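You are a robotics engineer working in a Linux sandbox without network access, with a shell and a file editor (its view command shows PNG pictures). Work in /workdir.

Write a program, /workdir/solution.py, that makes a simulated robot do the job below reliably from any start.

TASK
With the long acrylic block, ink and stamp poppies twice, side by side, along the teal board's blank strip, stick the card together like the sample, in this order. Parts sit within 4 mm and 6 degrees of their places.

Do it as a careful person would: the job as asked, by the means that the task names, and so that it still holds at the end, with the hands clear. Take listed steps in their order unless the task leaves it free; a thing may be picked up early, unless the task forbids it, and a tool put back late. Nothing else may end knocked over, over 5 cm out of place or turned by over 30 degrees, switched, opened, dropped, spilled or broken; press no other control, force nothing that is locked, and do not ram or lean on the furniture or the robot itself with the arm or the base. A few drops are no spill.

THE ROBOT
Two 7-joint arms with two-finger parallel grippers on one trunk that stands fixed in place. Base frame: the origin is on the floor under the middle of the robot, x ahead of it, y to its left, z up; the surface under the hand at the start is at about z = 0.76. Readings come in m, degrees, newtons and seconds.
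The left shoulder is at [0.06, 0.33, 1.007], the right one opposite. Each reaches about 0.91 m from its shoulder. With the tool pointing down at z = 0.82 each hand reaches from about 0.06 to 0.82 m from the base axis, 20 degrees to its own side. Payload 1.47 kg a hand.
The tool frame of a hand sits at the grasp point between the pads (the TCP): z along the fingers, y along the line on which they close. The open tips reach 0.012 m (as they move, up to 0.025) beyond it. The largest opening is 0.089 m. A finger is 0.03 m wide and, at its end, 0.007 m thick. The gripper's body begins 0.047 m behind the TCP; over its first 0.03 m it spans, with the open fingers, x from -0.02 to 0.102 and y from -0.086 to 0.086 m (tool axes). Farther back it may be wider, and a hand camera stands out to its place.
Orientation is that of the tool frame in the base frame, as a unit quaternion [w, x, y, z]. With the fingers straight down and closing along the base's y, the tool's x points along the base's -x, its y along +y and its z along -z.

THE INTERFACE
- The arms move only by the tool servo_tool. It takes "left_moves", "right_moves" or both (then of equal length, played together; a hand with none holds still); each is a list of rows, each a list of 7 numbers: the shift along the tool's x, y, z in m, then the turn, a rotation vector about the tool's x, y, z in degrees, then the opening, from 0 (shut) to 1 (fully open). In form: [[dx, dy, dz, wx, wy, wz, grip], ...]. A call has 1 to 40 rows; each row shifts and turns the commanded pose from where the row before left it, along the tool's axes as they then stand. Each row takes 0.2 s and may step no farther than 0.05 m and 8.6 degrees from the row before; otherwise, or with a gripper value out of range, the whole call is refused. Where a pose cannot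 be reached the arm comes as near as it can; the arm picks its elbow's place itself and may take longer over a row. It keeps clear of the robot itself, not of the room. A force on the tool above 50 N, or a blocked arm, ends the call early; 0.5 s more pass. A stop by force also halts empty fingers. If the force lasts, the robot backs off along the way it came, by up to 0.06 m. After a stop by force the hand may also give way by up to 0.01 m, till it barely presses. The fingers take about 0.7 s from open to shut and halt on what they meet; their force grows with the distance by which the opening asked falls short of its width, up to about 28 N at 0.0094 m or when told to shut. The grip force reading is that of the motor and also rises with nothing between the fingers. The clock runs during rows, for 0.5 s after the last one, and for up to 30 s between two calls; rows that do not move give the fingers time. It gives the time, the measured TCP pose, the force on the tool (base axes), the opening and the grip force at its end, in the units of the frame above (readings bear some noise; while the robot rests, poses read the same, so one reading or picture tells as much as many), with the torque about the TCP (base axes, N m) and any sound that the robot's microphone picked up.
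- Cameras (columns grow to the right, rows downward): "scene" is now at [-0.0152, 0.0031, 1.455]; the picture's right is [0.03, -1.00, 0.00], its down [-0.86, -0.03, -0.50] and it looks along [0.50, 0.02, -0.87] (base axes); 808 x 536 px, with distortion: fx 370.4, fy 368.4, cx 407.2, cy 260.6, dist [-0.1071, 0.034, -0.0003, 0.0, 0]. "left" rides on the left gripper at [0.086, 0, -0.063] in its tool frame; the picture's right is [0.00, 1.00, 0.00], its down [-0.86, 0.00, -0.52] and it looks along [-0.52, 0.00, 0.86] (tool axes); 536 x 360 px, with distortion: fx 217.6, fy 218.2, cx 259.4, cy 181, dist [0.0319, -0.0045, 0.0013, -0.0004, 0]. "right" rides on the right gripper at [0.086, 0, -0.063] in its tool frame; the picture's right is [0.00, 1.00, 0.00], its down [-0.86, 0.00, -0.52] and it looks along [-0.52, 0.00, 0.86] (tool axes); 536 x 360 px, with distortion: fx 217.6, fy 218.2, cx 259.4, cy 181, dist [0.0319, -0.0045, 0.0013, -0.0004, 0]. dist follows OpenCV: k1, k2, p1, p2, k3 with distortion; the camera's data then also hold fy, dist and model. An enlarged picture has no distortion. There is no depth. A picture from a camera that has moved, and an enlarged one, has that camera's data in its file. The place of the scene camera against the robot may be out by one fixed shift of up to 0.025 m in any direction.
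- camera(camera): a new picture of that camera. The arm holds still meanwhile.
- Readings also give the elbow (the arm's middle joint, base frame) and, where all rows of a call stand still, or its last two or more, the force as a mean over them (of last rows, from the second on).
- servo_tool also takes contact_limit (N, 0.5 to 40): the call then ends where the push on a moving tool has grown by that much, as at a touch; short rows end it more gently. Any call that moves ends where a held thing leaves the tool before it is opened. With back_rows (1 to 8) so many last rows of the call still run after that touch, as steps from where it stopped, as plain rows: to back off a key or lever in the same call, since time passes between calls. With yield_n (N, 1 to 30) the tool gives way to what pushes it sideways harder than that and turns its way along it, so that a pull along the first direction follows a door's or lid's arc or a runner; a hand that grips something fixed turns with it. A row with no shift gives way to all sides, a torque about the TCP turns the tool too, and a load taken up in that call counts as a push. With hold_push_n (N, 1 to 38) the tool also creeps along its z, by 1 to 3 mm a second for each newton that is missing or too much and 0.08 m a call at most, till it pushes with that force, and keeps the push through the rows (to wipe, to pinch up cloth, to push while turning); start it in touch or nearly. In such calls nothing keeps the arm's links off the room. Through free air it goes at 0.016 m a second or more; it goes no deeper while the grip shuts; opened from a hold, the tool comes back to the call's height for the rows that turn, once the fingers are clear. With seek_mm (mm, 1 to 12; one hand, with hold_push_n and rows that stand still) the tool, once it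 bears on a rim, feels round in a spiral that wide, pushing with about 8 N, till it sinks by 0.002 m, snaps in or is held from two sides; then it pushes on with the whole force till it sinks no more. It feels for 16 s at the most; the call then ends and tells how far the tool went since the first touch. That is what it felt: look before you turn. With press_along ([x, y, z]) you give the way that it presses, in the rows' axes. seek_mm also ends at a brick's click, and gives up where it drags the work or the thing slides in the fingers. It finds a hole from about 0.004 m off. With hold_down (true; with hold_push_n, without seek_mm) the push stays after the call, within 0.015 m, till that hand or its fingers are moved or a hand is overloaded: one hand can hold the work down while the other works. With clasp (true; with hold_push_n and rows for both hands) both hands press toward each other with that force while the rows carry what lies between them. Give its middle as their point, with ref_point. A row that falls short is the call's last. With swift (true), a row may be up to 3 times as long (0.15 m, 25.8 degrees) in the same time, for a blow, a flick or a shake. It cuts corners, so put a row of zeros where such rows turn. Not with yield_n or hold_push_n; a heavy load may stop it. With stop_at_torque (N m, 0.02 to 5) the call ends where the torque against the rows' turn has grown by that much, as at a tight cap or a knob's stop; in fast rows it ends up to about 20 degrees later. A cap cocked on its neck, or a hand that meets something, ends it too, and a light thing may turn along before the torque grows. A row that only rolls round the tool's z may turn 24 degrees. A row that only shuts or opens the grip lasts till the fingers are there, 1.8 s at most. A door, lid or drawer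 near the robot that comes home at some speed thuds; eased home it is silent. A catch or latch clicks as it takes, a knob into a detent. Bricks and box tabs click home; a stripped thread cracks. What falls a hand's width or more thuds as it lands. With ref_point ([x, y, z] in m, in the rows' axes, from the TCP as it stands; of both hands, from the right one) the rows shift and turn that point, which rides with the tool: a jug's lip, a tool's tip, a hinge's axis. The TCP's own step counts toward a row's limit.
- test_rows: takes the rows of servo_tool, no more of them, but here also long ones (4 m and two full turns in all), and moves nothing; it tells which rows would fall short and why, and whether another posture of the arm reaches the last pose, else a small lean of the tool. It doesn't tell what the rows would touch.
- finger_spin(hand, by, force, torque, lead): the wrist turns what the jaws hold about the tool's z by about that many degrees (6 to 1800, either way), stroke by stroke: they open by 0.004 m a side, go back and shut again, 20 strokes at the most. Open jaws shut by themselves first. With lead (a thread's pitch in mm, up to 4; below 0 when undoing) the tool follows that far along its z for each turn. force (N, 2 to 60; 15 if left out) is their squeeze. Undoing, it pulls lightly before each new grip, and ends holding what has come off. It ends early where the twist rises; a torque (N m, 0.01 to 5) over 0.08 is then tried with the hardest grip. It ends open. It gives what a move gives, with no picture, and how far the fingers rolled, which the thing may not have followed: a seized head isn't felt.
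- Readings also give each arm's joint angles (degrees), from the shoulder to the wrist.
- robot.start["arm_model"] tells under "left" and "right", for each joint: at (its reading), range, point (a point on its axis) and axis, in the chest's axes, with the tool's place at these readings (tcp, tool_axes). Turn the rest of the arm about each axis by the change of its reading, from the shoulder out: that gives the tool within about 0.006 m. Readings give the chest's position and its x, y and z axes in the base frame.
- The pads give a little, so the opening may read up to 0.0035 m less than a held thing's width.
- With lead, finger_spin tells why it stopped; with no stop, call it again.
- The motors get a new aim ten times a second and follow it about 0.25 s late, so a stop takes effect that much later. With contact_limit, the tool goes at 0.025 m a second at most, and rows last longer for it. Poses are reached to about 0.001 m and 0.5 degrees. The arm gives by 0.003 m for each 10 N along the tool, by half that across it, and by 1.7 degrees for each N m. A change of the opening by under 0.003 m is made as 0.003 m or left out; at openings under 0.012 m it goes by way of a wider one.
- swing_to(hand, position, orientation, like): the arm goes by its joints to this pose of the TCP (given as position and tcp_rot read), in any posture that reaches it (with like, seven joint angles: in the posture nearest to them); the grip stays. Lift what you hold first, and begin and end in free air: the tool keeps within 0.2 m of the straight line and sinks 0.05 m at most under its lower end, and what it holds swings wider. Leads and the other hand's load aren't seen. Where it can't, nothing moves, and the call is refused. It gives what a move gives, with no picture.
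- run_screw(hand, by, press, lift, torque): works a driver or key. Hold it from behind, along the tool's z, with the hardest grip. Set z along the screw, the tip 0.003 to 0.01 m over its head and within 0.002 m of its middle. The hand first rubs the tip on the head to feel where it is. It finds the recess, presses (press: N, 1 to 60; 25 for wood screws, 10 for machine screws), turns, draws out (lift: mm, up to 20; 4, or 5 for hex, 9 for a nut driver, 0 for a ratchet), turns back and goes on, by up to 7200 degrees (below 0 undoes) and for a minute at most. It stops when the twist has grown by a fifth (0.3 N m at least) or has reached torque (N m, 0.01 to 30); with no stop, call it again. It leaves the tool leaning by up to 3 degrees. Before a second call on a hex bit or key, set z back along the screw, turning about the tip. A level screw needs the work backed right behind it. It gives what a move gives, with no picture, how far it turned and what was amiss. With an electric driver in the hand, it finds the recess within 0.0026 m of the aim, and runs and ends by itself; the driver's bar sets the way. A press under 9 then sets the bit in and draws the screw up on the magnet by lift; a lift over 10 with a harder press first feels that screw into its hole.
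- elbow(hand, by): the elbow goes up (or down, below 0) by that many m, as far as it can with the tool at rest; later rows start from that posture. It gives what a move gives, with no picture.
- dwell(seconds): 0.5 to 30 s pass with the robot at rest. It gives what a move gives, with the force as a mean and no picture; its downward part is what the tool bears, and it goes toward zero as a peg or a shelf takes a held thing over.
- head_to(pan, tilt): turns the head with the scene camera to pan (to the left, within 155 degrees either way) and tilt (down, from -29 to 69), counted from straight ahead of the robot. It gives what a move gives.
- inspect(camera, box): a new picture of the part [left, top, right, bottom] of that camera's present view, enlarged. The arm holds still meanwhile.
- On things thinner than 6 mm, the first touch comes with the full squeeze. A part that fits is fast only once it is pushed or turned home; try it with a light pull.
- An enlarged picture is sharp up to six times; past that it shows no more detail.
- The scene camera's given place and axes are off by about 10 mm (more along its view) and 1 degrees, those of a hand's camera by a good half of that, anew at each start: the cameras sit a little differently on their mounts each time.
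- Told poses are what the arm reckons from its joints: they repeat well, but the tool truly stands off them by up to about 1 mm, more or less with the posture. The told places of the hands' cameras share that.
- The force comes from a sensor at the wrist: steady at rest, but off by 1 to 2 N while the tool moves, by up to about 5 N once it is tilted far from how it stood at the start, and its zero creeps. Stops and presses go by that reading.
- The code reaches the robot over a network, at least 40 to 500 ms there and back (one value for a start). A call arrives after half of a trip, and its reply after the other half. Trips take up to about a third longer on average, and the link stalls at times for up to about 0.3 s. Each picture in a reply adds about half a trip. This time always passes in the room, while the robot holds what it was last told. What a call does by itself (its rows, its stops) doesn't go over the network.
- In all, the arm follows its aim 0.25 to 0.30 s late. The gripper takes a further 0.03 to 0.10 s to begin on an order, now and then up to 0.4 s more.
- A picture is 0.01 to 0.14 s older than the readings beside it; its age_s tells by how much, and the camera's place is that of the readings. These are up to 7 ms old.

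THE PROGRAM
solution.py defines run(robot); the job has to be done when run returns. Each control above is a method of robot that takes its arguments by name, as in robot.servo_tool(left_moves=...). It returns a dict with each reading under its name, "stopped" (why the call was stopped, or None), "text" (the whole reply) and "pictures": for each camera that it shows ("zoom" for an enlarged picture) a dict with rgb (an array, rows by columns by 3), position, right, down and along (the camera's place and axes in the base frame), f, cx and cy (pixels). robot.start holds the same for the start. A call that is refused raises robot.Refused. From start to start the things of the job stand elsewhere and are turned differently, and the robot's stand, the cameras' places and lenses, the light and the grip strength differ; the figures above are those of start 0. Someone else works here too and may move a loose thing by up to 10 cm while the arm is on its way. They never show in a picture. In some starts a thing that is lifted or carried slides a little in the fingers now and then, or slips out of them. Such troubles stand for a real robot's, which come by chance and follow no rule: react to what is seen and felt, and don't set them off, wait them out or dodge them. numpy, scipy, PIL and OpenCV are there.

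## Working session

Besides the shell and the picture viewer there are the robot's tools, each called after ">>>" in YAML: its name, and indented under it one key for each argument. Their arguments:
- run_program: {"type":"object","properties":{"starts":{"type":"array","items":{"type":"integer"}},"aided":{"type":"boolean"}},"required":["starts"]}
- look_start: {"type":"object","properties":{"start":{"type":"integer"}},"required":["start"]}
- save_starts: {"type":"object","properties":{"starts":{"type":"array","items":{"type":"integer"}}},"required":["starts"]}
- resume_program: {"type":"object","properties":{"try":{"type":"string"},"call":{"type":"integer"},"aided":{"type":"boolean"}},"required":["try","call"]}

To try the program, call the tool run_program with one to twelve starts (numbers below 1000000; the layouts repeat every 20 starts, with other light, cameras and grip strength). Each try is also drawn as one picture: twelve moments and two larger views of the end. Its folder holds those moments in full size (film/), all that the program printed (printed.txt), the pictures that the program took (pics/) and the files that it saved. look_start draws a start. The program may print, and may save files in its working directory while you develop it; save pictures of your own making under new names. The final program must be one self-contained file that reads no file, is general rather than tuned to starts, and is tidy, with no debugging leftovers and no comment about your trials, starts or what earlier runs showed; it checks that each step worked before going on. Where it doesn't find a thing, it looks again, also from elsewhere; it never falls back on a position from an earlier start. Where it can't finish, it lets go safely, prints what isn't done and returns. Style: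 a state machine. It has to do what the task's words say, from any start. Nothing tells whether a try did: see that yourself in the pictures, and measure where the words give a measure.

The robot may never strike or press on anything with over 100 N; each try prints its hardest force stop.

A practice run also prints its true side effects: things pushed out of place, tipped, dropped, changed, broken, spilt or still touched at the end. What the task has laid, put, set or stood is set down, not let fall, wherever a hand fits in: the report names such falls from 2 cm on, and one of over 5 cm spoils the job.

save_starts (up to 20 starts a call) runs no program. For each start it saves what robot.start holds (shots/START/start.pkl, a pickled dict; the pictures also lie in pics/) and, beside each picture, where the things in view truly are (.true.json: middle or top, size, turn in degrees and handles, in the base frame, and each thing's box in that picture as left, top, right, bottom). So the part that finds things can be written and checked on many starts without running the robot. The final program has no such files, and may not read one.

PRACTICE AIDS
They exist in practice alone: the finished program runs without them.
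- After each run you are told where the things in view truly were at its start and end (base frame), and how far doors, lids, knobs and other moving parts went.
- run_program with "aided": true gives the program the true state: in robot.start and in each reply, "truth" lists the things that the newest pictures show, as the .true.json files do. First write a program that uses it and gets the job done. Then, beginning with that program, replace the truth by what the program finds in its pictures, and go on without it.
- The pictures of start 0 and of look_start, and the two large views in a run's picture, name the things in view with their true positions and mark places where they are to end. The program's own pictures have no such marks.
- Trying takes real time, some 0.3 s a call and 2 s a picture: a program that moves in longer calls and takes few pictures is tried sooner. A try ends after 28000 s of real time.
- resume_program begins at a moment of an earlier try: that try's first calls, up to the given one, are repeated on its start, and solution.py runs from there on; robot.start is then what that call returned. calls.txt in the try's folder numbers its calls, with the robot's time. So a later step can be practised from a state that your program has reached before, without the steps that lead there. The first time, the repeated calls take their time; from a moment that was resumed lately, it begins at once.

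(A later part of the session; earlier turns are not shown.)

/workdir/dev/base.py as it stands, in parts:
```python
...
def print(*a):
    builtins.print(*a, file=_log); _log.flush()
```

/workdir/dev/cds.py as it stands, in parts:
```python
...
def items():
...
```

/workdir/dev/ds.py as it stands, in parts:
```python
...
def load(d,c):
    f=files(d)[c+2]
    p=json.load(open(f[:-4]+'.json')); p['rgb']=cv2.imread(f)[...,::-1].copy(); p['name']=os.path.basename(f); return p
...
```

```bash
cd /workdir/runs; for d in 079_* 080_*; do echo == $d; cut -c1-150 $d/exp.txt | head -22; done 2>/dev/null | head -110
```

```text
== 079_start13
red pape s0.0 LOST close F0 2.1 -> [-1.  0.  0.]
red pape s0.6 LOST close F0 1.4 -> [1. 0. 0.]
red pape s1.2 LOST close F0 0.5 -> [0. 0. 0.]
red pape s0.6b8 LOST close F0 1.1 -> [-1.  0.  0.]
red pape s1.8 LOST close F0 1.2 -> [1. 0. 0.]
red pape s0.0 LOST close F0 1.5 -> [-1.  0.  0.]
red pape s0.6 LOST close F0 1.3 -> [0. 0. 0.]
red pape s1.2 LOST close F0 0.6 -> [1. 0. 0.]
red pape s0.6b8 LOST close F0 1.0 -> [0. 0. 0.]
red pape s1.8 LOST close F0 0.8 -> [0. 0. 0.]
red pape s0.0 LOST close F0 1.1 -> [-1.  0.  0.]
red pape s0.6 LOST close F0 0.0 -> [0. 0. 0.]
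red pape s1.2 LOST lift F0 1.0 gap 19.6 gf 0.1 up 0 t0 strip [0. 0. 0.] -> [0. 0. 0.]
red pape s0.6b8 LOST lift F0 0.6 gap 20.5 gf 0.0 up 0 t0 strip [0. 0. 0.] -> [0. 0. 0.]
red pape s1.8 LOST close F0 0.7 -> [1. 0. 0.]
green ba s0.0 LOST close F0 1.0 gap 20.0 gf 17.3 up 6 t0 strip [0. 0. 5.] CLING -> [-1. -1.  1.]
green ba s0.6 LOST close F0 0.6 gap 20.0 gf 16.7 up 6 t1 strip [0. 0. 5.] CLING -> [1. 0. 0.]
green ba s1.2 LOST close F0 0.3 gap 20.0 gf 17.9 up 5 t1 strip [-1.  0.  5.] CLING -> [-1.  0.  0.]
green ba s0.6b8 LOST close F0 0.7 gap 20.0 gf 17.9 up 5 t1 strip [1. 0. 4.] CLING -> [0. 0. 0.]
green ba s1.8 OK   F0 1.1 gap 20.0 gf 17.7 up 6 t1 strip [1. 0. 0.] -> [1. 1. 0.]
green ba s0.0 LOST close F0 0.9 gap 20.0 gf 17.5 up 6 t1 strip [0. 0. 5.] CLING -> [ 0. -1.  0.]
green ba s0.6 LOST close F0 1.3 gap 20.0 gf 17.5 up 6 t1 strip [0. 1. 5.] CLING -> [-1.  1. -1.]
== 079_start18
red pape s0.0 LOST lift F0 0.6 gap 20.4 gf 0.1 up 0 t0 strip [0. 0. 0.] -> [0. 0. 0.]
red pape s0.6 LOST close F0 0.3 -> [0. 0. 0.]
red pape s1.2 LOST close F0 1.1 -> [0. 0. 0.]
red pape s0.6b8 LOST lift F0 0.7 gap 19.6 gf 0.0 up 0 t0 strip [0. 0. 0.] -> [0. 0. 0.]
red pape s1.8 LOST close F0 0.9 -> [0. 0. 0.]
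red pape s0.0 LOST lift F0 1.6 gap 20.9 gf 0.1 up 0 t0 strip [0. 0. 0.] -> [0. 0. 0.]
red pape s0.6 LOST lift F0 0.3 gap 19.6 gf 0.1 up 0 t0 strip [0. 0. 0.] -> [0. 0. 0.]
red pape s1.2 LOST close F0 0.5 -> [0. 0. 0.]
red pape s0.6b8 LOST lift F0 0.8 gap 18.8 gf 0.0 up 0 t0 strip [0. 0. 0.] -> [0. 0. 0.]
red pape s1.8 LOST close F0 0.8 -> [0. 0. 0.]
red pape s0.0 LOST lift F0 0.7 gap 19.6 gf 0.1 up 0 t0 strip [0. 0. 0.] -> [0. 0. 0.]
red pape s0.6 LOST lift F0 0.9 gap 20.4 gf 0.1 up 0 t0 strip [0. 0. 0.] -> [0. 0. 0.]
red pape s1.2 LOST close F0 0.7 -> [0. 0. 0.]
red pape s0.6b8 LOST lift F0 0.8 gap 19.6 gf 0.0 up 0 t0 strip [0. 0. 0.] -> [0. 0. 0.]
red pape s1.8 LOST close F0 0.9 -> [0. 0. 0.]
green ba s0.0 LOST close F0 0.5 gap 20.0 gf 17.2 up 6 t0 strip [1. 0. 5.] CLING -> [5. 0. 1.]
== 079_start6
red pape s0.0 LOST close F0 1.1 -> [0. 0. 0.]
red pape s0.6 LOST lift F0 1.3 gap 19.9 gf 0.1 up 0 t0 strip [0. 0. 0.] -> [0. 0. 0.]
red pape s1.2 LOST close F0 1.6 -> [1. 0. 0.]
red pape s0.6b8 LOST lift F0 1.3 gap 20.7 gf 0.1 up 0 t0 strip [-1.  0.  0.] -> [-1.  0.  0.]
red pape s1.8 LOST close F0 1.4 -> [1. 0. 0.]
red pape s0.0 LOST close F0 1.1 -> [0. 0. 0.]
red pape s0.6 LOST lift F0 1.4 gap 19.6 gf 0.1 up 0 t0 strip [ 0. -1.  0.] -> [ 0. -1.  0.]
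red pape s1.2 LOST close F0 2.3 -> [0. 0. 0.]
red pape s0.6b8 LOST lift F0 1.6 gap 19.9 gf 0.1 up 0 t0 strip [0. 0. 0.] -> [0. 0. 0.]
red pape s1.8 LOST close F0 1.5 -> [0. 0. 0.]
red pape s0.0 LOST lift F0 1.4 gap 20.3 gf 0.1 up 0 t0 strip [0. 0. 0.] -> [0. 0. 0.]
red pape s0.6 LOST close F0 0.7 -> [0. 0. 0.]
red pape s1.2 LOST close F0 1.1 -> [0. 0. 0.]
red pape s0.6b8 LOST close F0 1.9 -> [0. 0. 0.]
red pape s1.8 LOST close F0 0.5 -> [0. 0. 0.]
green ba s0.0 OK   F0 2.0 gap 19.9 gf 16.5 up 6 t0 strip [0. 0. 0.] -> [0. 0. 0.]
green ba s0.6 LOST close F0 2.0 gap 19.9 gf 17.5 up 6 t0 strip [0. 0. 5.] CLING -> [0. 0. 0.]
green ba s1.2 LOST close F0 2.0 gap 19.9 gf 16.2 up 6 t0 strip [0. 0. 4.] CLING -> [0. 0. 0.]
green ba s0.6b8 OK   F0 1.8 gap 19.9 gf 15.6 up 5 t1 strip [0. 0. 0.] -> [0. 0. 0.]
green ba s1.8 OK   F0 1.3 gap 19.9 gf 17.6 up 6 t0 strip [0. 1. 0.] -> [0. 0. 0.]
green ba s0.0 LOST close F0 1.4 gap 19.9 gf 17.9 up 6 t0 strip [1. 0. 5.] CLING -> [0. 0. 1.]
green ba s0.6 LOST close F0 1.1 gap 19.9 gf 16.6 up 5 t0 strip [0. 0. 4.] CLING -> [ 0.  0. -1.]
== 080_start13
red pape slide OK   F0 0.7 F1 4.5 Fs 0.5 gap 24.0 gf 17.7 up 6 t0 strip [-3. -1.  0.] -> [-3. -1.  0.]
red pape twist OK   F0 0.8 F1 5.0 gap 24.0 gf 16.3 up 6 t1 strip [-2.  1.  0.] -> [-2.  1.  0.]
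red pape s0slide OK   F0 0.4 F1 0.0 Fs 0.3 gap 24.0 gf 18.6 up 6 t0 strip [ 0. -1.  0.] -> [ 0. -1.  0.]
red pape s2.7 OK   F0 0.6 F1 5.8 gap 24.0 gf 17.7 up 6 t0 strip [0. 1. 0.] -> [1. 1. 0.]
red pape s1.8 LOST free F0 0.8 F1 4.9 gap 24.0 gf 17.7 up 6 t0 strip [-1.  0.  5.] CLING -> [0. 0. 0.]
red pape slide OK   F0 1.0 F1 4.3 Fs 0.4 gap 24.0 gf 17.2 up 5 t0 strip [0. 0. 0.] -> [0. 0. 0.]
red pape twist OK   F0 1.2 F1 5.3 gap 24.0 gf 17.3 up 6 t1 strip [0. 0. 0.] -> [ 0. -1.  0.]
red pape s0slide OK   F0 1.2 F1 -0.1 Fs 0.4 gap 24.0 gf 17.8 up 6 t0 strip [-1.  2.  0.] -> [-1.  2.  0.]
red pape s2.7 OK   F0 1.1 F1 5.8 gap 24.0 gf 15.8 up 5 t0 strip [0. 0. 0.] -> [0. 0. 0.]
red pape s1.8 OK   F0 0.9 F1 5.1 gap 24.0 gf 17.8 up 6 t0 strip [0. 0. 0.] -> [0. 0. 0.]
red pape slide OK   F0 0.5 F1 4.0 Fs 0.4 gap 24.0 gf 17.8 up 6 t0 strip [0. 0. 0.] -> [0. 0. 0.]
red pape twist OK   F0 0.8 F1 4.5 gap 24.0 gf 17.4 up 6 t1 strip [0. 0. 0.] -> [0. 0. 0.]
red pape s0slide OK   F0 0.9 F1 -0.1 Fs 0.3 gap 24.0 gf 18.4 up 5 t0 strip [0. 1. 0.] -> [0. 1. 0.]
red pape s2.7 OK   F0 1.2 F1 5.9 gap 24.0 gf 17.4 up 6 t0 strip [0. 0. 0.] -> [0. 0. 0.]
red pape s1.8 OK   F0 2.5 F1 6.1 gap 24.0 gf 17.2 up 5 t0 strip [0. 0. 0.] -> [0. 0. 0.]
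green ba slide LOST free F0 0.2 F1 5.0 Fs 0.4 gap 20.0 gf 17.1 up 6 t0 strip [-1.  5.  5.] CLING -> [-1.  4.  0.]
== 080_start18
red pape slide OK   F0 0.5 F1 3.8 Fs 0.2 gap 23.9 gf 16.2 up 5 t0 strip [0. 0. 0.] -> [0. 0. 0.]
red pape twist OK   F0 0.3 F1 4.0 gap 23.9 gf 17.9 up 6 t1 strip [0. 0. 0.] -> [0. 0. 0.]
red pape s0slide OK   F0 0.6 F1 -0.5 Fs 0.3 gap 23.9 gf 18.5 up 6 t0 strip [0. 1. 0.] -> [0. 1. 0.]
red pape s2.7 OK   F0 0.7 F1 5.7 gap 23.9 gf 18.0 up 6 t0 strip [0. 0. 0.] -> [0. 0. 0.]
red pape s1.8 OK   F0 1.2 F1 4.8 gap 23.9 gf 16.7 up 5 t0 strip [0. 0. 0.] -> [0. 0. 0.]
red pape slide OK   F0 0.8 F1 3.9 Fs 0.3 gap 23.9 gf 18.6 up 5 t0 strip [-1.  1.  0.] -> [-1.  1.  0.]
red pape twist OK   F0 1.3 F1 4.6 gap 23.9 gf 17.0 up 6 t0 strip [ 1. -1.  0.] -> [ 1. -1.  0.]
red pape s0slide OK   F0 1.1 F1 0.2 Fs 0.6 gap 23.9 gf 17.8 up 6 t0 strip [-1.  3.  0.] -> [-1.  3.  0.]
red pape s2.7 OK   F0 1.4 F1 6.3 gap 23.9 gf 18.4 up 6 t0 strip [0. 0. 0.] -> [0. 0. 0.]
red pape s1.8 OK   F0 1.4 F1 5.7 gap 23.9 gf 16.1 up 6 t0 strip [0. 0. 0.] -> [0. 0. 0.]
red pape slide OK   F0 0.3 F1 4.3 Fs 0.3 gap 23.9 gf 16.7 up 6 t0 strip [0. 0. 0.] -> [0. 0. 0.]
red pape twist OK   F0 1.0 F1 4.7 gap 23.9 gf 16.3 up 5 t1 strip [ 0. -1.  0.] -> [ 0. -1.  0.]
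red pape s0slide OK   F0 0.4 F1 -0.2 Fs 0.6 gap 23.9 gf 18.2 up 6 t0 strip [-1.  3.  0.] -> [-1.  3.  0.]
red pape s2.7 OK   F0 0.5 F1 4.9 gap 23.9 gf 16.8 up 6 t0 strip [0. 0. 0.] -> [0. 0. 0.]
red pape s1.8 OK   F0 1.3 F1 4.0 gap 23.9 gf 16.9 up 6 t0 strip [0. 0. 0.] -> [0. 0. 0.]
green ba slide OK   F0 -0.4 F1 4.8 Fs 0.5 gap 20.0 gf 17.5 up 6 t0 strip [ 0. -1.  0.] -> [ 0. -1.  0.]
green ba twist OK   F0 2.2 F1 5.1 gap 20.0 gf 17.1 up 5 t0 strip [0. 1. 0.] -> [0. 0. 0.]
green ba s0slide LOST free F0 1.3 F1 0.6 Fs 4.2 gap 20.0 gf 16.4 up 5 t1 strip [0. 4. 4.] CLING -> [1. 4. 0.]
== 080_start6
red pape slide LOST free F0 0.6 F1 4.4 Fs 0.1 gap 23.9 gf 16.5 up 6 t0 strip [-3.  3.  6.] CLING -> [-3.  3.  0.]
red pape twist OK   F0 1.5 F1 5.0 gap 23.9 gf 16.6 up 5 t0 strip [-3.  1.  0.] -> [-3.  1.  0.]
red pape s0slide OK   F0 0.5 F1 -0.3 Fs 0.4 gap 23.9 gf 18.8 up 6 t0 strip [0. 0. 0.] -> [0. 0. 0.]
red pape s2.7 OK   F0 2.4 F1 7.8 gap 23.9 gf 18.0 up 6 t0 strip [0. 0. 0.] -> [0. 0. 0.]
red pape s1.8 LOST free F0 1.6 F1 5.5 gap 23.9 gf 17.9 up 5 t0 strip [1. 0. 5.] CLING -> [1. 0. 0.]
red pape slide OK   F0 0.3 F1 4.5 Fs 0.1 gap 23.9 gf 16.6 up 5 t0 strip [0. 0. 0.] -> [0. 0. 0.]
red pape twist OK   F0 0.8 F1 5.7 gap 23.9 gf 17.0 up 6 t0 strip [0. 0. 0.] -> [0. 0. 0.]
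red pape s0slide OK   F0 1.5 F1 0.0 Fs 0.4 gap 23.9 gf 18.1 up 5 t0 strip [0. 3. 0.] -> [0. 3. 0.]
red pape s2.7 OK   F0 0.6 F1 5.9 gap 23.9 gf 18.5 up 6 t0 strip [-1.  0.  0.] -> [-1.  0.  0.]
red pape s1.8 OK   F0 2.4 F1 5.4 gap 23.9 gf 17.5 up 6 t0 strip [0. 0. 0.] -> [0. 0. 0.]
```

```bash
cd /workdir; cmp solution.py dev/final_v74.py && echo "solution.py = v74"; cd runs; for d in 077_start6 077_start18; do echo "=== $d"; awk '/^DROP lower border at/{f=1} f{print} /^RESULT upper border/{exit}' $d/log.txt | grep -E "^[A-Z]|true (blank|red dotted|cream)|touch|open |SETBACK|held" | cut -c1-130 | head -75; done
```

```text
solution.py = v74
=== 077_start6
DROP lower border at (5.6,-0.0,0.0)
   SETBACK lay dropped
RECOVER lower border call 312 t 389.0 cpu 41
FIND lower border call 322 t 404.8 cpu 45
PICK lower border call 325 t 409.3 cpu 45
   touch True at [302.0, 14.7, 803.8] tip 777.8 low 796.9 F [0.7, -0.8, 1.1]
      true red dotted border: (303, 11, 776, -90, 0)
   open 6.0 gap 10.1 gf 14.0 at [302.6, 15.5, 803.7] F [1.1, 0.1, 5.7]
   held (5.3,0.5,89.9) hang 28.7 gap 10.1 gf 14.0
      true red dotted border: (302, 10, 788, -90, 0)
      true red dotted border: (407, -162, 780, -90, 0)
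LAY lower border call 336 t 421.4 cpu 46
      true red dotted border: (275, 10, 789, -90, 0)
      true red dotted border: (275, 10, 780, -90, 0)
      true red dotted border: (273, 10, 780, -90, 0)
      true red dotted border: (273, 9, 780, -89, 0)
      true red dotted border: (273, 9, 781, -90, 0)
      true red dotted border: (273, 10, 778, -90, 0)
      true red dotted border: (407, -162, 780, -90, 0)
   touch False at [272.9, 14.7, 805.6] tip 779.7 low 804.7 F [0.1, 0.2, -0.4]
      true red dotted border: (273, 10, 774, -90, 0)
   open 18.0 gap 17.7 gf 0.1 at [272.9, 14.6, 805.5] F [0.5, 0.0, 0.2]
FIND lower border call 346 t 430.6 cpu 46
PRESS lower border call 349 t 433.2 cpu 47
   open 0.0 gap 0.0 gf 22.8 at [273.1, 9.6, 831.2] F [0.0, 0.2, 0.1]
FIND lower border call 369 t 457.5 cpu 48
RESULT lower border ok picks 2 nudges 0 err (-1.5,0.1,0.2)
NEXT lower border call 373 t 462.9 cpu 49
FIND upper border call 373 t 462.9 cpu 49
PICK upper border call 377 t 472.2 cpu 49
   touch False at [408.1, -163.0, 798.2] tip 772.2 low 798.7 F [0.3, -0.3, 0.1]
      true red dotted border: (408, -162, 781, -90, 1)
   open 6.0 gap 10.1 gf 18.3 at [407.9, -162.9, 798.6] F [-1.0, 0.0, 0.8]
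   held (0.8,-0.9,270.0) hang 19.8 gap 10.1 gf 18.3
      true red dotted border: (408, -162, 796, -90, 0)
LAY upper border call 386 t 481.7 cpu 50
      true red dotted border: (313, -4, 795, -90, 0)
      true red dotted border: (313, -4, 776, -90, 0)
   open 16.0 gap 16.0 gf 0.3 at [313.9, -4.9, 813.4] F [0.1, 0.2, 0.1]
   open 6.0 gap 6.1 gf 0.0 at [313.6, -4.9, 825.5] F [0.0, 0.2, 0.0]
DROP upper border at (18.9,-13.0,-0.0)
   SETBACK lay dropped
RECOVER upper border call 390 t 487.7 cpu 50
FIND upper border call 400 t 503.9 cpu 54
PICK upper border call 403 t 508.4 cpu 54
   touch True at [314.1, 0.6, 804.2] tip 778.2 low 796.9 F [0.6, 0.0, 0.7]
      true red dotted border: (274, 10, 774, -90, 0)
      true red dotted border: (314, -4, 776, -90, 0)
      true cream card base: (296, 10, 772, -90, 0)
   open 6.0 gap 10.1 gf 13.3 at [313.8, 0.5, 804.1] F [-0.9, 0.3, 6.6]
   held (5.2,0.4,90.1) hang 29.1 gap 10.1 gf 13.3
      true blank strip: (309, 7, 786, -90, 1)
      true red dotted border: (273, 10, 774, -90, 0)
      true red dotted border: (314, -5, 788, -90, 1)
LAY upper border call 411 t 517.3 cpu 55
      true blank strip: (338, 21, 787, -90, 1)
      true red dotted border: (343, 9, 789, -90, 1)
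      true blank strip: (338, 22, 778, -89, 1)
      true red dotted border: (343, 9, 780, -90, 1)
      true red dotted border: (343, 10, 780, -90, 1)
      true blank strip: (339, 21, 778, -89, 1)
      true red dotted border: (344, 8, 780, -90, 1)
      true red dotted border: (344, 9, 780, -90, 1)
      true blank strip: (339, 22, 779, -90, 1)
      true red dotted border: (273, 10, 774, -90, 0)
      true red dotted border: (344, 10, 781, -90, 1)
      true blank strip: (340, 22, 779, -90, 1)
      true red dotted border: (345, 9, 781, -90, 1)
      true blank strip: (340, 22, 774, -90, 0)
      true red dotted border: (345, 9, 777, -90, 0)
   touch False at [344.5, 14.2, 804.5] tip 778.6 low 805.1 F [-0.1, -0.4, -0.7]
      true red dotted border: (344, 10, 776, -90, 0)
   open 18.0 gap 18.4 gf 0.1 at [343.8, 14.4, 804.5] F [0.3, 0.2, 0.1]
FIND upper border call 422 t 527.3 cpu 55
PRESS upper border call 425 t 529.9 cpu 55
=== 077_start18
DROP lower border at (18.0,-21.0,0.0)
   SETBACK lay dropped
RECOVER lower border call 360 t 421.3 cpu 39
FIND lower border call 370 t 436.6 cpu 43
PICK lower border call 373 t 440.9 cpu 43
      true blank strip: (457, 10, 774, -91, 0)
      true red dotted border: (461, -11, 776, -90, 0)
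   touch True at [458.4, -5.0, 804.0] tip 778.0 low 796.9 F [-0.2, 0.1, 0.6]
      true red dotted border: (459, -11, 776, -90, 0)
   open 6.0 gap 9.9 gf 19.3 at [457.9, -4.4, 803.9] F [-2.7, -0.3, 4.4]
   held (4.8,-0.8,89.9) hang 28.9 gap 9.9 gf 19.3
      true blank strip: (457, 8, 786, -91, 0)
      true red dotted border: (459, -13, 788, -91, 0)
      true red dotted border: (555, -163, 780, -90, 0)
LAY lower border call 384 t 452.0 cpu 44
      true blank strip: (421, 30, 786, -91, 1)
      true red dotted border: (423, 9, 788, -91, 1)
      true blank strip: (421, 30, 779, -91, 1)
      true red dotted border: (423, 9, 781, -90, 1)
      true blank strip: (420, 30, 778, -91, 1)
      true red dotted border: (422, 9, 781, -91, 1)
      true blank strip: (420, 31, 778, -91, 1)
      true red dotted border: (422, 10, 780, -91, 1)
      true blank strip: (420, 32, 775, -91, 1)
      true red dotted border: (422, 10, 777, -91, 1)
   touch False at [420.6, 17.0, 805.1] tip 779.2 low 804.9 F [-0.2, 0.0, 0.0]
      true blank strip: (420, 31, 774, -91, 0)
      true red dotted border: (422, 10, 776, -91, 0)
      true red dotted border: (555, -163, 780, -90, 0)
   open 18.0 gap 17.6 gf 0.1 at [420.6, 17.0, 805.1] F [0.0, -0.5, -0.1]
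FIND lower border call 393 t 459.7 cpu 44
PRESS lower border call 396 t 462.3 cpu 45
   open 0.0 gap 0.0 gf 23.0 at [419.9, 12.4, 830.8] F [0.0, -0.3, -0.2]
FIND lower border call 418 t 486.3 cpu 47
RESULT lower border ok picks 2 nudges 0 err (-1.8,-0.2,-0.9)
NEXT lower border call 422 t 491.2 cpu 47
FIND upper border call 422 t 491.2 cpu 47
PICK upper border call 426 t 500.2 cpu 48
   touch False at [553.8, -160.7, 798.4] tip 772.4 low 798.7 F [-0.1, 0.1, 0.0]
   open 6.0 gap 9.9 gf 18.6 at [553.8, -160.7, 798.5] F [-0.2, -0.3, -0.2]
   held (0.1,-0.2,270.0) hang 19.7 gap 9.9 gf 18.6
      true red dotted border: (554, -163, 795, -90, 0)
LAY upper border call 434 t 508.0 cpu 48
      true red dotted border: (463, 9, 795, -90, 0)
      true red dotted border: (464, 9, 774, -90, 0)
   open 16.0 gap 16.0 gf 0.1 at [463.0, 10.5, 813.4] F [-0.1, -0.4, -0.4]
   open 6.0 gap 6.0 gf 0.0 at [462.4, 10.2, 825.4] F [0.0, -0.5, -0.4]
DROP upper border at (21.0,-0.0,0.0)
   SETBACK lay dropped
RECOVER upper border call 438 t 514.0 cpu 48
FIND upper border call 448 t 529.4 cpu 51
PICK upper border call 456 t 537.8 cpu 52
   touch True at [461.8, 17.4, 803.9] tip 777.9 low 796.9 F [0.1, -0.2, 1.0]
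   open 6.0 gap 5.6 gf 0.1 at [461.7, 17.9, 803.5] F [-1.1, 0.3, 3.3]
   SETBACK pick the fingers missed the upper border
RECOVER upper border call 464 t 547.0 cpu 53
FIND upper border call 474 t 558.6 cpu 56
PICK upper border call 478 t 568.7 cpu 57
      true blank strip: (420, 32, 774, -91, 0)
      true red dotted border: (422, 11, 776, -91, 0)
   touch True at [463.1, 4.0, 803.7] tip 777.7 low 796.9 F [-0.6, -0.2, 1.3]
   STOP 485 stopped in row 1 (right hand): the held thing left the tool; the commanded pose is now the measured one
      true blank strip: (419, 31, 774, -91, 0)
      true red dotted border: (421, 10, 776, -91, 0)
      true red dotted border: (463, 9, 774, -90, 0)
   SETBACK pick stopped in row 1 (right hand): the held thing left the tool; the commanded pose is now the measured one
RECOVER upper border call 485 t 576.6 cpu 57
FIND upper border call 497 t 598.1 cpu 61
PICK upper border call 500 t 602.3 cpu 62
   touch True at [461.2, 1.5, 803.7] tip 777.7 low 796.9 F [0.6, -0.5, 0.7]
   open 6.0 gap 5.6 gf 0.1 at [461.3, 2.5, 803.1] F [0.3, 0.4, 2.5]
   SETBACK pick the fingers missed the upper border
RECOVER upper border call 509 t 611.8 cpu 62
FIND upper border call 521 t 631.7 cpu 66
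PICK upper border call 529 t 640.7 cpu 67
```

```bash
cd /workdir; cat dev/ds.py; cat dev/ed.py; ls runs/080_start6 | head; ls runs/080_start6/pics | head -5; ls runs/080_start6/pics | wc -l; head -5 runs/080_start6/calls.txt; ls /tmp/*.py 2>/dev/null | tail -20
```

```text
import sys,glob,os,json,cv2,numpy as np,pickle,re
sys.path.insert(0,'/workdir/dev')
from sol import *
def files(d): return sorted(glob.glob(f'{d}/pics/*.png'),key=lambda f:int(os.path.basename(f).split('_')[0]))
def load(d,c):
    f=files(d)[c+2]
    p=json.load(open(f[:-4]+'.json')); p['rgb']=cv2.imread(f)[...,::-1].copy(); p['name']=os.path.basename(f); return p
def cal(d,xy=None):
    if os.path.exists(d+'/cal.pkl'):
        c=pickle.load(open(d+'/cal.pkl','rb')); return c['left'][0],c['left'][1],Pose(*c['left'][2])
    idx=[i for i in range(1,20) if 'left' in load(d,i)['name']][1:5]
    pat=Pattern(pale, CARD_OUTLINE, 8 * MM, 0.5 * MM, least=0.45); s=[]
    for i in idx:
        v=View(load(d,i)); s.append((v,match(v,pat,Pose(xy),CARD_Z,0.05,10)[0]))
    fix,card,_=fit_camera(s); return fix,0.0,card
RUNS={'065_start10':None,'065_start15':None,'065_start16':None,'065_start17':None,'068_start40':(0.295,0.06),'068_start41':(0.295,0.01),'068_start42':(0.295,-0.04)}
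if __name__=='__main__':
    out={}
    for r,xy in RUNS.items():
        d='/workdir/runs/'+r; out[r]=cal(d,xy); print(r,len(files(d))-3,np.round(out[r][0]*1000,1),out[r][2].xy)
    pickle.dump({k:(v[0],v[1],(v[2].xy,v[2].yaw)) for k,v in out.items()},open('/tmp/cal.pkl','wb'))
def edit(path, *pairs):
    s = open(path).read()
    for old, new in pairs:
        if isinstance(old, tuple):
            a = s.index(old[0]); b = s.index(old[1], a + 1); s = s[:a] + new + s[b:]
        else:
            assert s.count(old) == 1, (s.count(old), old)
            s = s.replace(old, new)
    open(path, 'w').write(s)
calls.txt
exp.txt
film
film.png
pics
printed.txt
solution.py
000_left.json
000_left.png
000_right.json
000_right.png
000_scene.json
220
1 1.8 s servo_tool
2 4.0 s swing_to
3 4.9 s servo_tool
4 6.9 s swing_to
5 7.1 s camera
/tmp/br.py
/tmp/cal.py
/tmp/cardfit.py
/tmp/cl.py
/tmp/ed.py
/tmp/err.py
/tmp/j74.py
/tmp/lab.py
/tmp/q.py
/tmp/rel.py
/tmp/t1.py
/tmp/t2.py
/tmp/t3.py
/tmp/t4.py
/tmp/t5.py
```

```bash
cd /workdir/runs; grep -H "^BONDS" */log.txt | sed 's/\/log.txt//' | cut -c1-220; echo; python3 - <<'E'
import json,glob
f=sorted(glob.glob('/workdir/shots/*/pics/*scene*.true.json'))[0]
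T=json.load(open(f))
T=T if isinstance(T,list) else T.get('things',T)
for t in T:
    print({k:v for k,v in t.items() if k!='box'})
E
```

```text
056_start11:BONDS oraC ok 6 d4 | redC FREE 9 d5 | ban ok 3 d1 | ora ok 8 d0 | red ok 8 d1 | low ok 7 d5 | str FREE 9 d7
056_start13:BONDS oraC ok 5 d0 | redC ok 6 d1 | ban ok 7 d0 | ora ok 6 d0 | red ok 7 d0 | low FREE 8 d6 | str ok 2 d0
056_start14:BONDS oraC ok 5 d2 | redC FREE 8 d5 | ban ok 4 d0 | ora ok 5 d1 | red ok 9 d0 | low FREE 9 d6 | str FREE 8 d7
056_start8:BONDS oraC ok 6 d1 | redC ok 6 d1 | ban ok 7 d0 | ora ok 6 d0 | red ok 6 d0 | low ok 4 d1 | str ok 3 d0
056_start9:BONDS oraC ok 7 d5 | redC FREE 9 d4 | ban ok 5 d0 | ora ok 9 d0 | red ok 9 d0 | low ok 2 d1 | str FREE 9 d7
064_start10:BONDS 
064_start15:BONDS 
064_start16:BONDS 
064_start17:BONDS 
065_start10:BONDS oraC ok 4 1.7 d0 | redC ok 9 2.3 d2 | ban ok 3 1.0 d0 | ora ok 3 1.1 d0 | red ok 14 1.5 d0 | low FREE 18 0.2 d4 | str ok 11 2.4 d0
065_start15:BONDS oraC ok 11 1.2 d1 | redC ok 4 1.3 d1 | ban ok 9 1.1 d1 | ora ok 14 0.9 d0 | red ok 5 0.9 d0 | low FREE 18 0.4 d5 | str ok 4 2.9 d0
065_start16:BONDS oraC ok 9 2.2 d0 | redC ok 15 1.0 d2 | ban ok 8 1.0 d0 | ora FREE 18 0.5 d0 | red ok 15 1.2 d0 | low FREE 18 0.3 d5 | str ok 2 1.8 d0
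065_start17:BONDS oraC ok 4 1.4 d1 | redC ok 13 1.5 d5 | ban ok 1 0.9 d0 | ora ok 4 1.6 d0 | red ok 13 1.0 d1 | low FREE 18 0.3 d5 | str ok 2 2.4 d0
067_start10:BONDS oraC FREE 18 0.2 d3 | redC ok 11 1.1 d1 | ban ok 9 1.5 d0 | ora FREE 18 0.5 d4 | red ok 14 1.7 d1 | low ok 12 2.5 d1 | str FREE 18 0.3 d4

{'name': 'long acrylic block', 'centre': [0.509, -0.301, 0.772], 'size': [0.148, 0.059, 0.016], 'yaw': 161.0, 'tilt': 0, 'foot_top_z': [0.764, 0.78]}
{'name': 'blank strip', 'centre': [0.287, -0.112, 0.78], 'size': [0.14, 0.057, 0.002], 'yaw': -90.0, 'tilt': 0, 'foot_top_z': [0.779, 0.781]}
{'name': 'red dotted border', 'centre': [0.365, -0.112, 0.78], 'size': [0.14, 0.01, 0.002], 'yaw': -90.0, 'tilt': 0, 'foot_top_z': [0.779, 0.781]}
{'name': 'red dotted border', 'centre': [0.407, -0.112, 0.78], 'size': [0.14, 0.01, 0.002], 'yaw': -90.0, 'tilt': 0, 'foot_top_z': [0.779, 0.781]}
{'name': 'green banner', 'centre': [0.403, 0.22, 0.78], 'size': [0.064, 0.02, 0.002], 'yaw': -90.0, 'tilt': 0, 'foot_top_z': [0.779, 0.781]}
{'name': 'red paper poppy', 'centre': [0.343, 0.258, 0.78], 'size': [0.024, 0.025, 0.002], 'yaw': -90.0, 'tilt': 0, 'foot_top_z': [0.779, 0.781]}
{'name': 'orange paper poppy', 'centre': [0.343, 0.186, 0.78], 'size': [0.024, 0.025, 0.002], 'yaw': -90.0, 'tilt': 0, 'foot_top_z': [0.779, 0.781]}
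{'name': 'black poppy centre', 'centre': [0.279, 0.258, 0.781], 'size': [0.012, 0.012, 0.005], 'yaw': -90.0, 'tilt': 0, 'foot_top_z': [0.779, 0.784]}
{'name': 'black poppy centre', 'centre': [0.279, 0.186, 0.781], 'size': [0.012, 0.012, 0.005], 'yaw': -90.0, 'tilt': 0, 'foot_top_z': [0.779, 0.784]}
{'name': 'black ink pad', 'centre': [0.371, -0.318, 0.769], 'size': [0.066, 0.097, 0.018], 'yaw': 0.0, 'tilt': 0, 'foot_top_z': [0.76, 0.778]}
{'name': 'poppy field cling stamp', 'centre': [0.509, -0.301, 0.762], 'size': [0.076, 0.05, 0.004], 'yaw': -19.0, 'tilt': 180, 'foot_top_z': [0.76, 0.764]}
{'name': 'sample card easel', 'centre': [0.404, 0.06, 0.831], 'size': [0.148, 0.069, 0.121], 'yaw': -90.0, 'tilt': 0, 'foot_top_z': [0.771, 0.892]}
{'name': 'teal layout board', 'centre': [0.335, 0.06, 0.769], 'size': [0.51, 0.21, 0.019], 'yaw': -90.0, 'tilt': 0, 'foot_top_z': [0.76, 0.779]}
{'name': 'cream card base', 'centre': [0.295, 0.06, 0.772], 'size': [0.14, 0.108, 0.002], 'yaw': -90.0, 'tilt': 0, 'foot_top_z': [0.771, 0.773]}
{'name': 'dragonfly cling stamp', 'centre': [0.646, 0.248, 0.767], 'size': [0.035, 0.057, 0.004], 'yaw': -79.0, 'tilt': 0, 'foot_top_z': [0.765, 0.769]}
{'name': 'grid paper', 'centre': [0.636, 0.098, 0.763], 'corners': [[0.775, -0.119, 0.763], [0.776, 0.313, 0.763], [0.497, 0.314, 0.763], [0.496, -0.118, 0.763]], 'top_z': 0.763, 'own_corners': [[0.497, 0.314, 0.763], [0.496, -0.118, 0.763], [0.775, -0.119, 0.763], [0.776, 0.313, 0.763]], 'lies_open': 1.0}
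```

```bash
cd /workdir/runs; cat /tmp/cl.py; for d in 077_start6 077_start18; do echo "=== $d"; awk '/^DROP strip at/{f=1} f{print} /^RESULT strip/{exit}' $d/log.txt | grep -E "^[A-Z]|true (blank|cream)|touch|open |SETBACK|held|dab|lift" | cut -c1-260 | tail -32; done
```

```text
import sys; sys.path.insert(0,'/workdir/dev')
from ds import *
pat=Pattern(pale, CARD_OUTLINE, 8 * MM, 0.5 * MM, least=0.45)
for run,step in (('079',1),('080',2)):
  for s,xy in ((6,(.295,.01)),(13,(.345,-.04)),(18,(.445,.01))):
    d=f'/workdir/runs/{run}_start{s}'; fix,_,card=cal(d,xy)
    lines=[l for l in open(d+'/exp.txt') if ' up ' in l]
    pics=[]
    for i in range(20,len(files(d))-2):
        f=files(d)[i+2]; j=json.load(open(f[:-4]+'.json'))
        if 'left' in f and j['along'][2]<-0.92 and j['position'][2]<0.90 and j['along'][2]>-0.965: pics.append(i)
        elif 'left' in f and -0.80<j['along'][2]<-0.68 and j['position'][2]<0.90: pics.append(i)
    # keep those taken at the lifted height
    z=[json.load(open(files(d)[i+2][:-4]+'.json'))['position'][2] for i in pics]
    up=[i for i,h in zip(pics,z) if (step==1 and h<min(z)+0.004) or (step==2 and min(z)+0.0035<h<min(z)+0.009)]
    print(d[-11:],len(lines),len(pics),len(up))
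    if len(up)!=len(lines): continue
    out=[]
    for i,l in zip(up,lines):
        v=View(load(d,i),fix)
        ax=v.picture; T=np.array([ax['right'],ax['down'],ax['along']]).T@np.array([[0,1,0],[-0.857,0,-0.515],[-0.515,0,0.857]])
        tcp=np.array(ax['position'])-T@(0.086,0,-0.063); gap=0.022
        fing=np.array([(x,y,zz) for half,th,zz in ((0.014,0.009,.026),(0.018,0.016,-0.004),(0.02,0.03,-0.06)) for x in (-half,half) for y in (gap/2,gap/2+th)])
        for side in (1,-1): v.hide(tcp+(fing*(1,side,1))@T.T)
        q=[match(v,pat,card,CARD_Z+r*MM,1.5*MM,0)[1] for r in (0,5)]
        out.append(f"{'C' if 'CLING' in l else ''}{q[0]:.2f}/{q[1]:.2f}")
    print('  ',' '.join(out))
=== 077_start6
FIND strip call 249 t 308.2 cpu 36
PICK strip call 251 t 312.9 cpu 36
   touch False at [313.8, -32.5, 795.5] tip 775.8 low 795.2 F [0.1, -0.4, 0.0]
      true blank strip: (314, -33, 777, -91, 3)
   open 53.0 gap 57.2 gf 14.6 at [314.0, -32.1, 795.9] F [0.3, 0.3, -0.1]
   held (-0.6,0.8,90.0) hang 17.1 gap 57.2 gf 14.6
      true blank strip: (314, -33, 791, -91, 3)
LAY strip call 260 t 323.5 cpu 37
      true blank strip: (314, 9, 792, -90, 3)
      true blank strip: (309, 9, 791, -90, 3)
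      true blank strip: (308, 8, 783, -90, 3)
      true blank strip: (309, 8, 784, -90, 2)
      true blank strip: (309, 8, 777, -90, 2)
   touch True at [308.7, 8.4, 795.8] tip 773.4 low 792.0 F [0.0, -0.2, 1.3]
      true blank strip: (309, 8, 774, -90, 0)
   open 65.0 gap 65.2 gf 0.0 at [308.7, 8.3, 795.8] F [0.3, 0.4, 0.3]
FIND strip call 270 t 333.4 cpu 37
PRESS strip call 272 t 334.8 cpu 38
   open 0.0 gap 0.0 gf 20.5 at [309.1, 9.2, 830.1] F [-0.4, -0.1, 0.1]
      true blank strip: (308, 8, 774, -90, 0)
   dab True tip 780.8 'clock: 347.0\nleft_position: [0.3501, 0.5003, 1.0803]\nleft_tcp_rot: [-0.001, 0.707, -0.707, 0.002]\nleft_force: [0.7, 0.4, -0.1]\nleft_ft_torque: [-0.06, 0.11, -0.01]\nleft_finger_gap: 0.0887\nleft_grasp_f'
   lift 775.0 q 0.95
   lift 778.0 q 0.66
   lift 779.5 q 0.52
   lift 781.0 q 0.47
   dab True tip 780.7 'clock: 357.6\nleft_position: [0.3501, 0.5002, 1.0803]\nleft_tcp_rot: [-0.001, 0.707, -0.707, 0.002]\nleft_force: [0.2, 0.0, 0.1]\nleft_ft_torque: [0.0, 0.03, -0.01]\nleft_finger_gap: 0.0887\nleft_grasp_forc'
   lift 775.0 q 0.96
   lift 778.0 q 0.72
   lift 779.5 q 0.55
   lift 781.0 q 0.46
FIND strip call 291 t 359.1 cpu 40
RESULT strip ok picks 2 nudges 0 err (-0.5,-2.3,-0.2)
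=== 077_start18
NUDGE strip call 295 t 343.2 cpu 34
PICK strip call 295 t 343.2 cpu 34
   touch True at [460.6, 17.7, 795.6] tip 775.9 low 791.0 F [-0.2, -0.1, 0.7]
      true cream card base: (443, 10, 772, -90, 0)
   open 53.0 gap 57.3 gf 10.2 at [460.6, 17.8, 798.5] F [-0.2, -1.6, 3.8]
   held (6.0,-0.8,90.0) hang 25.9 gap 57.3 gf 10.2
      true blank strip: (461, 9, 788, -90, 0)
      true cream card base: (443, 9, 772, -90, 0)
LAY strip call 306 t 355.7 cpu 35
      true blank strip: (457, 10, 788, -90, 0)
      true blank strip: (457, 9, 781, -90, 1)
      true blank strip: (456, 10, 781, -90, 1)
      true blank strip: (457, 9, 781, -91, 0)
      true blank strip: (456, 9, 781, -90, 1)
      true blank strip: (457, 9, 774, -91, 0)
   touch True at [455.9, 17.5, 798.7] tip 776.3 low 795.5 F [-0.1, 0.3, 0.8]
   open 65.0 gap 65.2 gf 0.1 at [455.8, 17.5, 798.7] F [0.0, -0.5, 0.0]
FIND strip call 317 t 365.6 cpu 35
PRESS strip call 320 t 368.0 cpu 36
   open 0.0 gap 0.0 gf 22.8 at [454.7, 11.1, 830.2] F [-0.2, -0.2, -0.3]
   dab True tip 781.4 'clock: 380.7\nleft_position: [0.3503, 0.4999, 1.08]\nleft_tcp_rot: [-0.001, 0.707, -0.707, -0.001]\nleft_force: [-0.5, 0.1, 0.0]\nleft_ft_torque: [0.0, -0.08, 0.01]\nleft_finger_gap: 0.0888\nleft_grasp_forc'
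   lift 775.0 q 0.95
   lift 778.0 q 0.68
   lift 779.5 q 0.55
   lift 781.0 q 0.48
   dab True tip 780.5 'clock: 394.6\nleft_position: [0.3503, 0.4999, 1.08]\nleft_tcp_rot: [-0.001, 0.707, -0.707, -0.001]\nleft_force: [-0.1, 0.5, -0.3]\nleft_ft_torque: [-0.06, 0.0, 0.01]\nleft_finger_gap: 0.0888\nleft_grasp_for'
   lift 775.0 q 0.96
   lift 778.0 q 0.74
   lift 779.5 q 0.59
   lift 781.0 q 0.51
FIND strip call 342 t 395.9 cpu 38
RESULT strip ok picks 2 nudges 0 err (-0.4,-0.0,-0.4)
```

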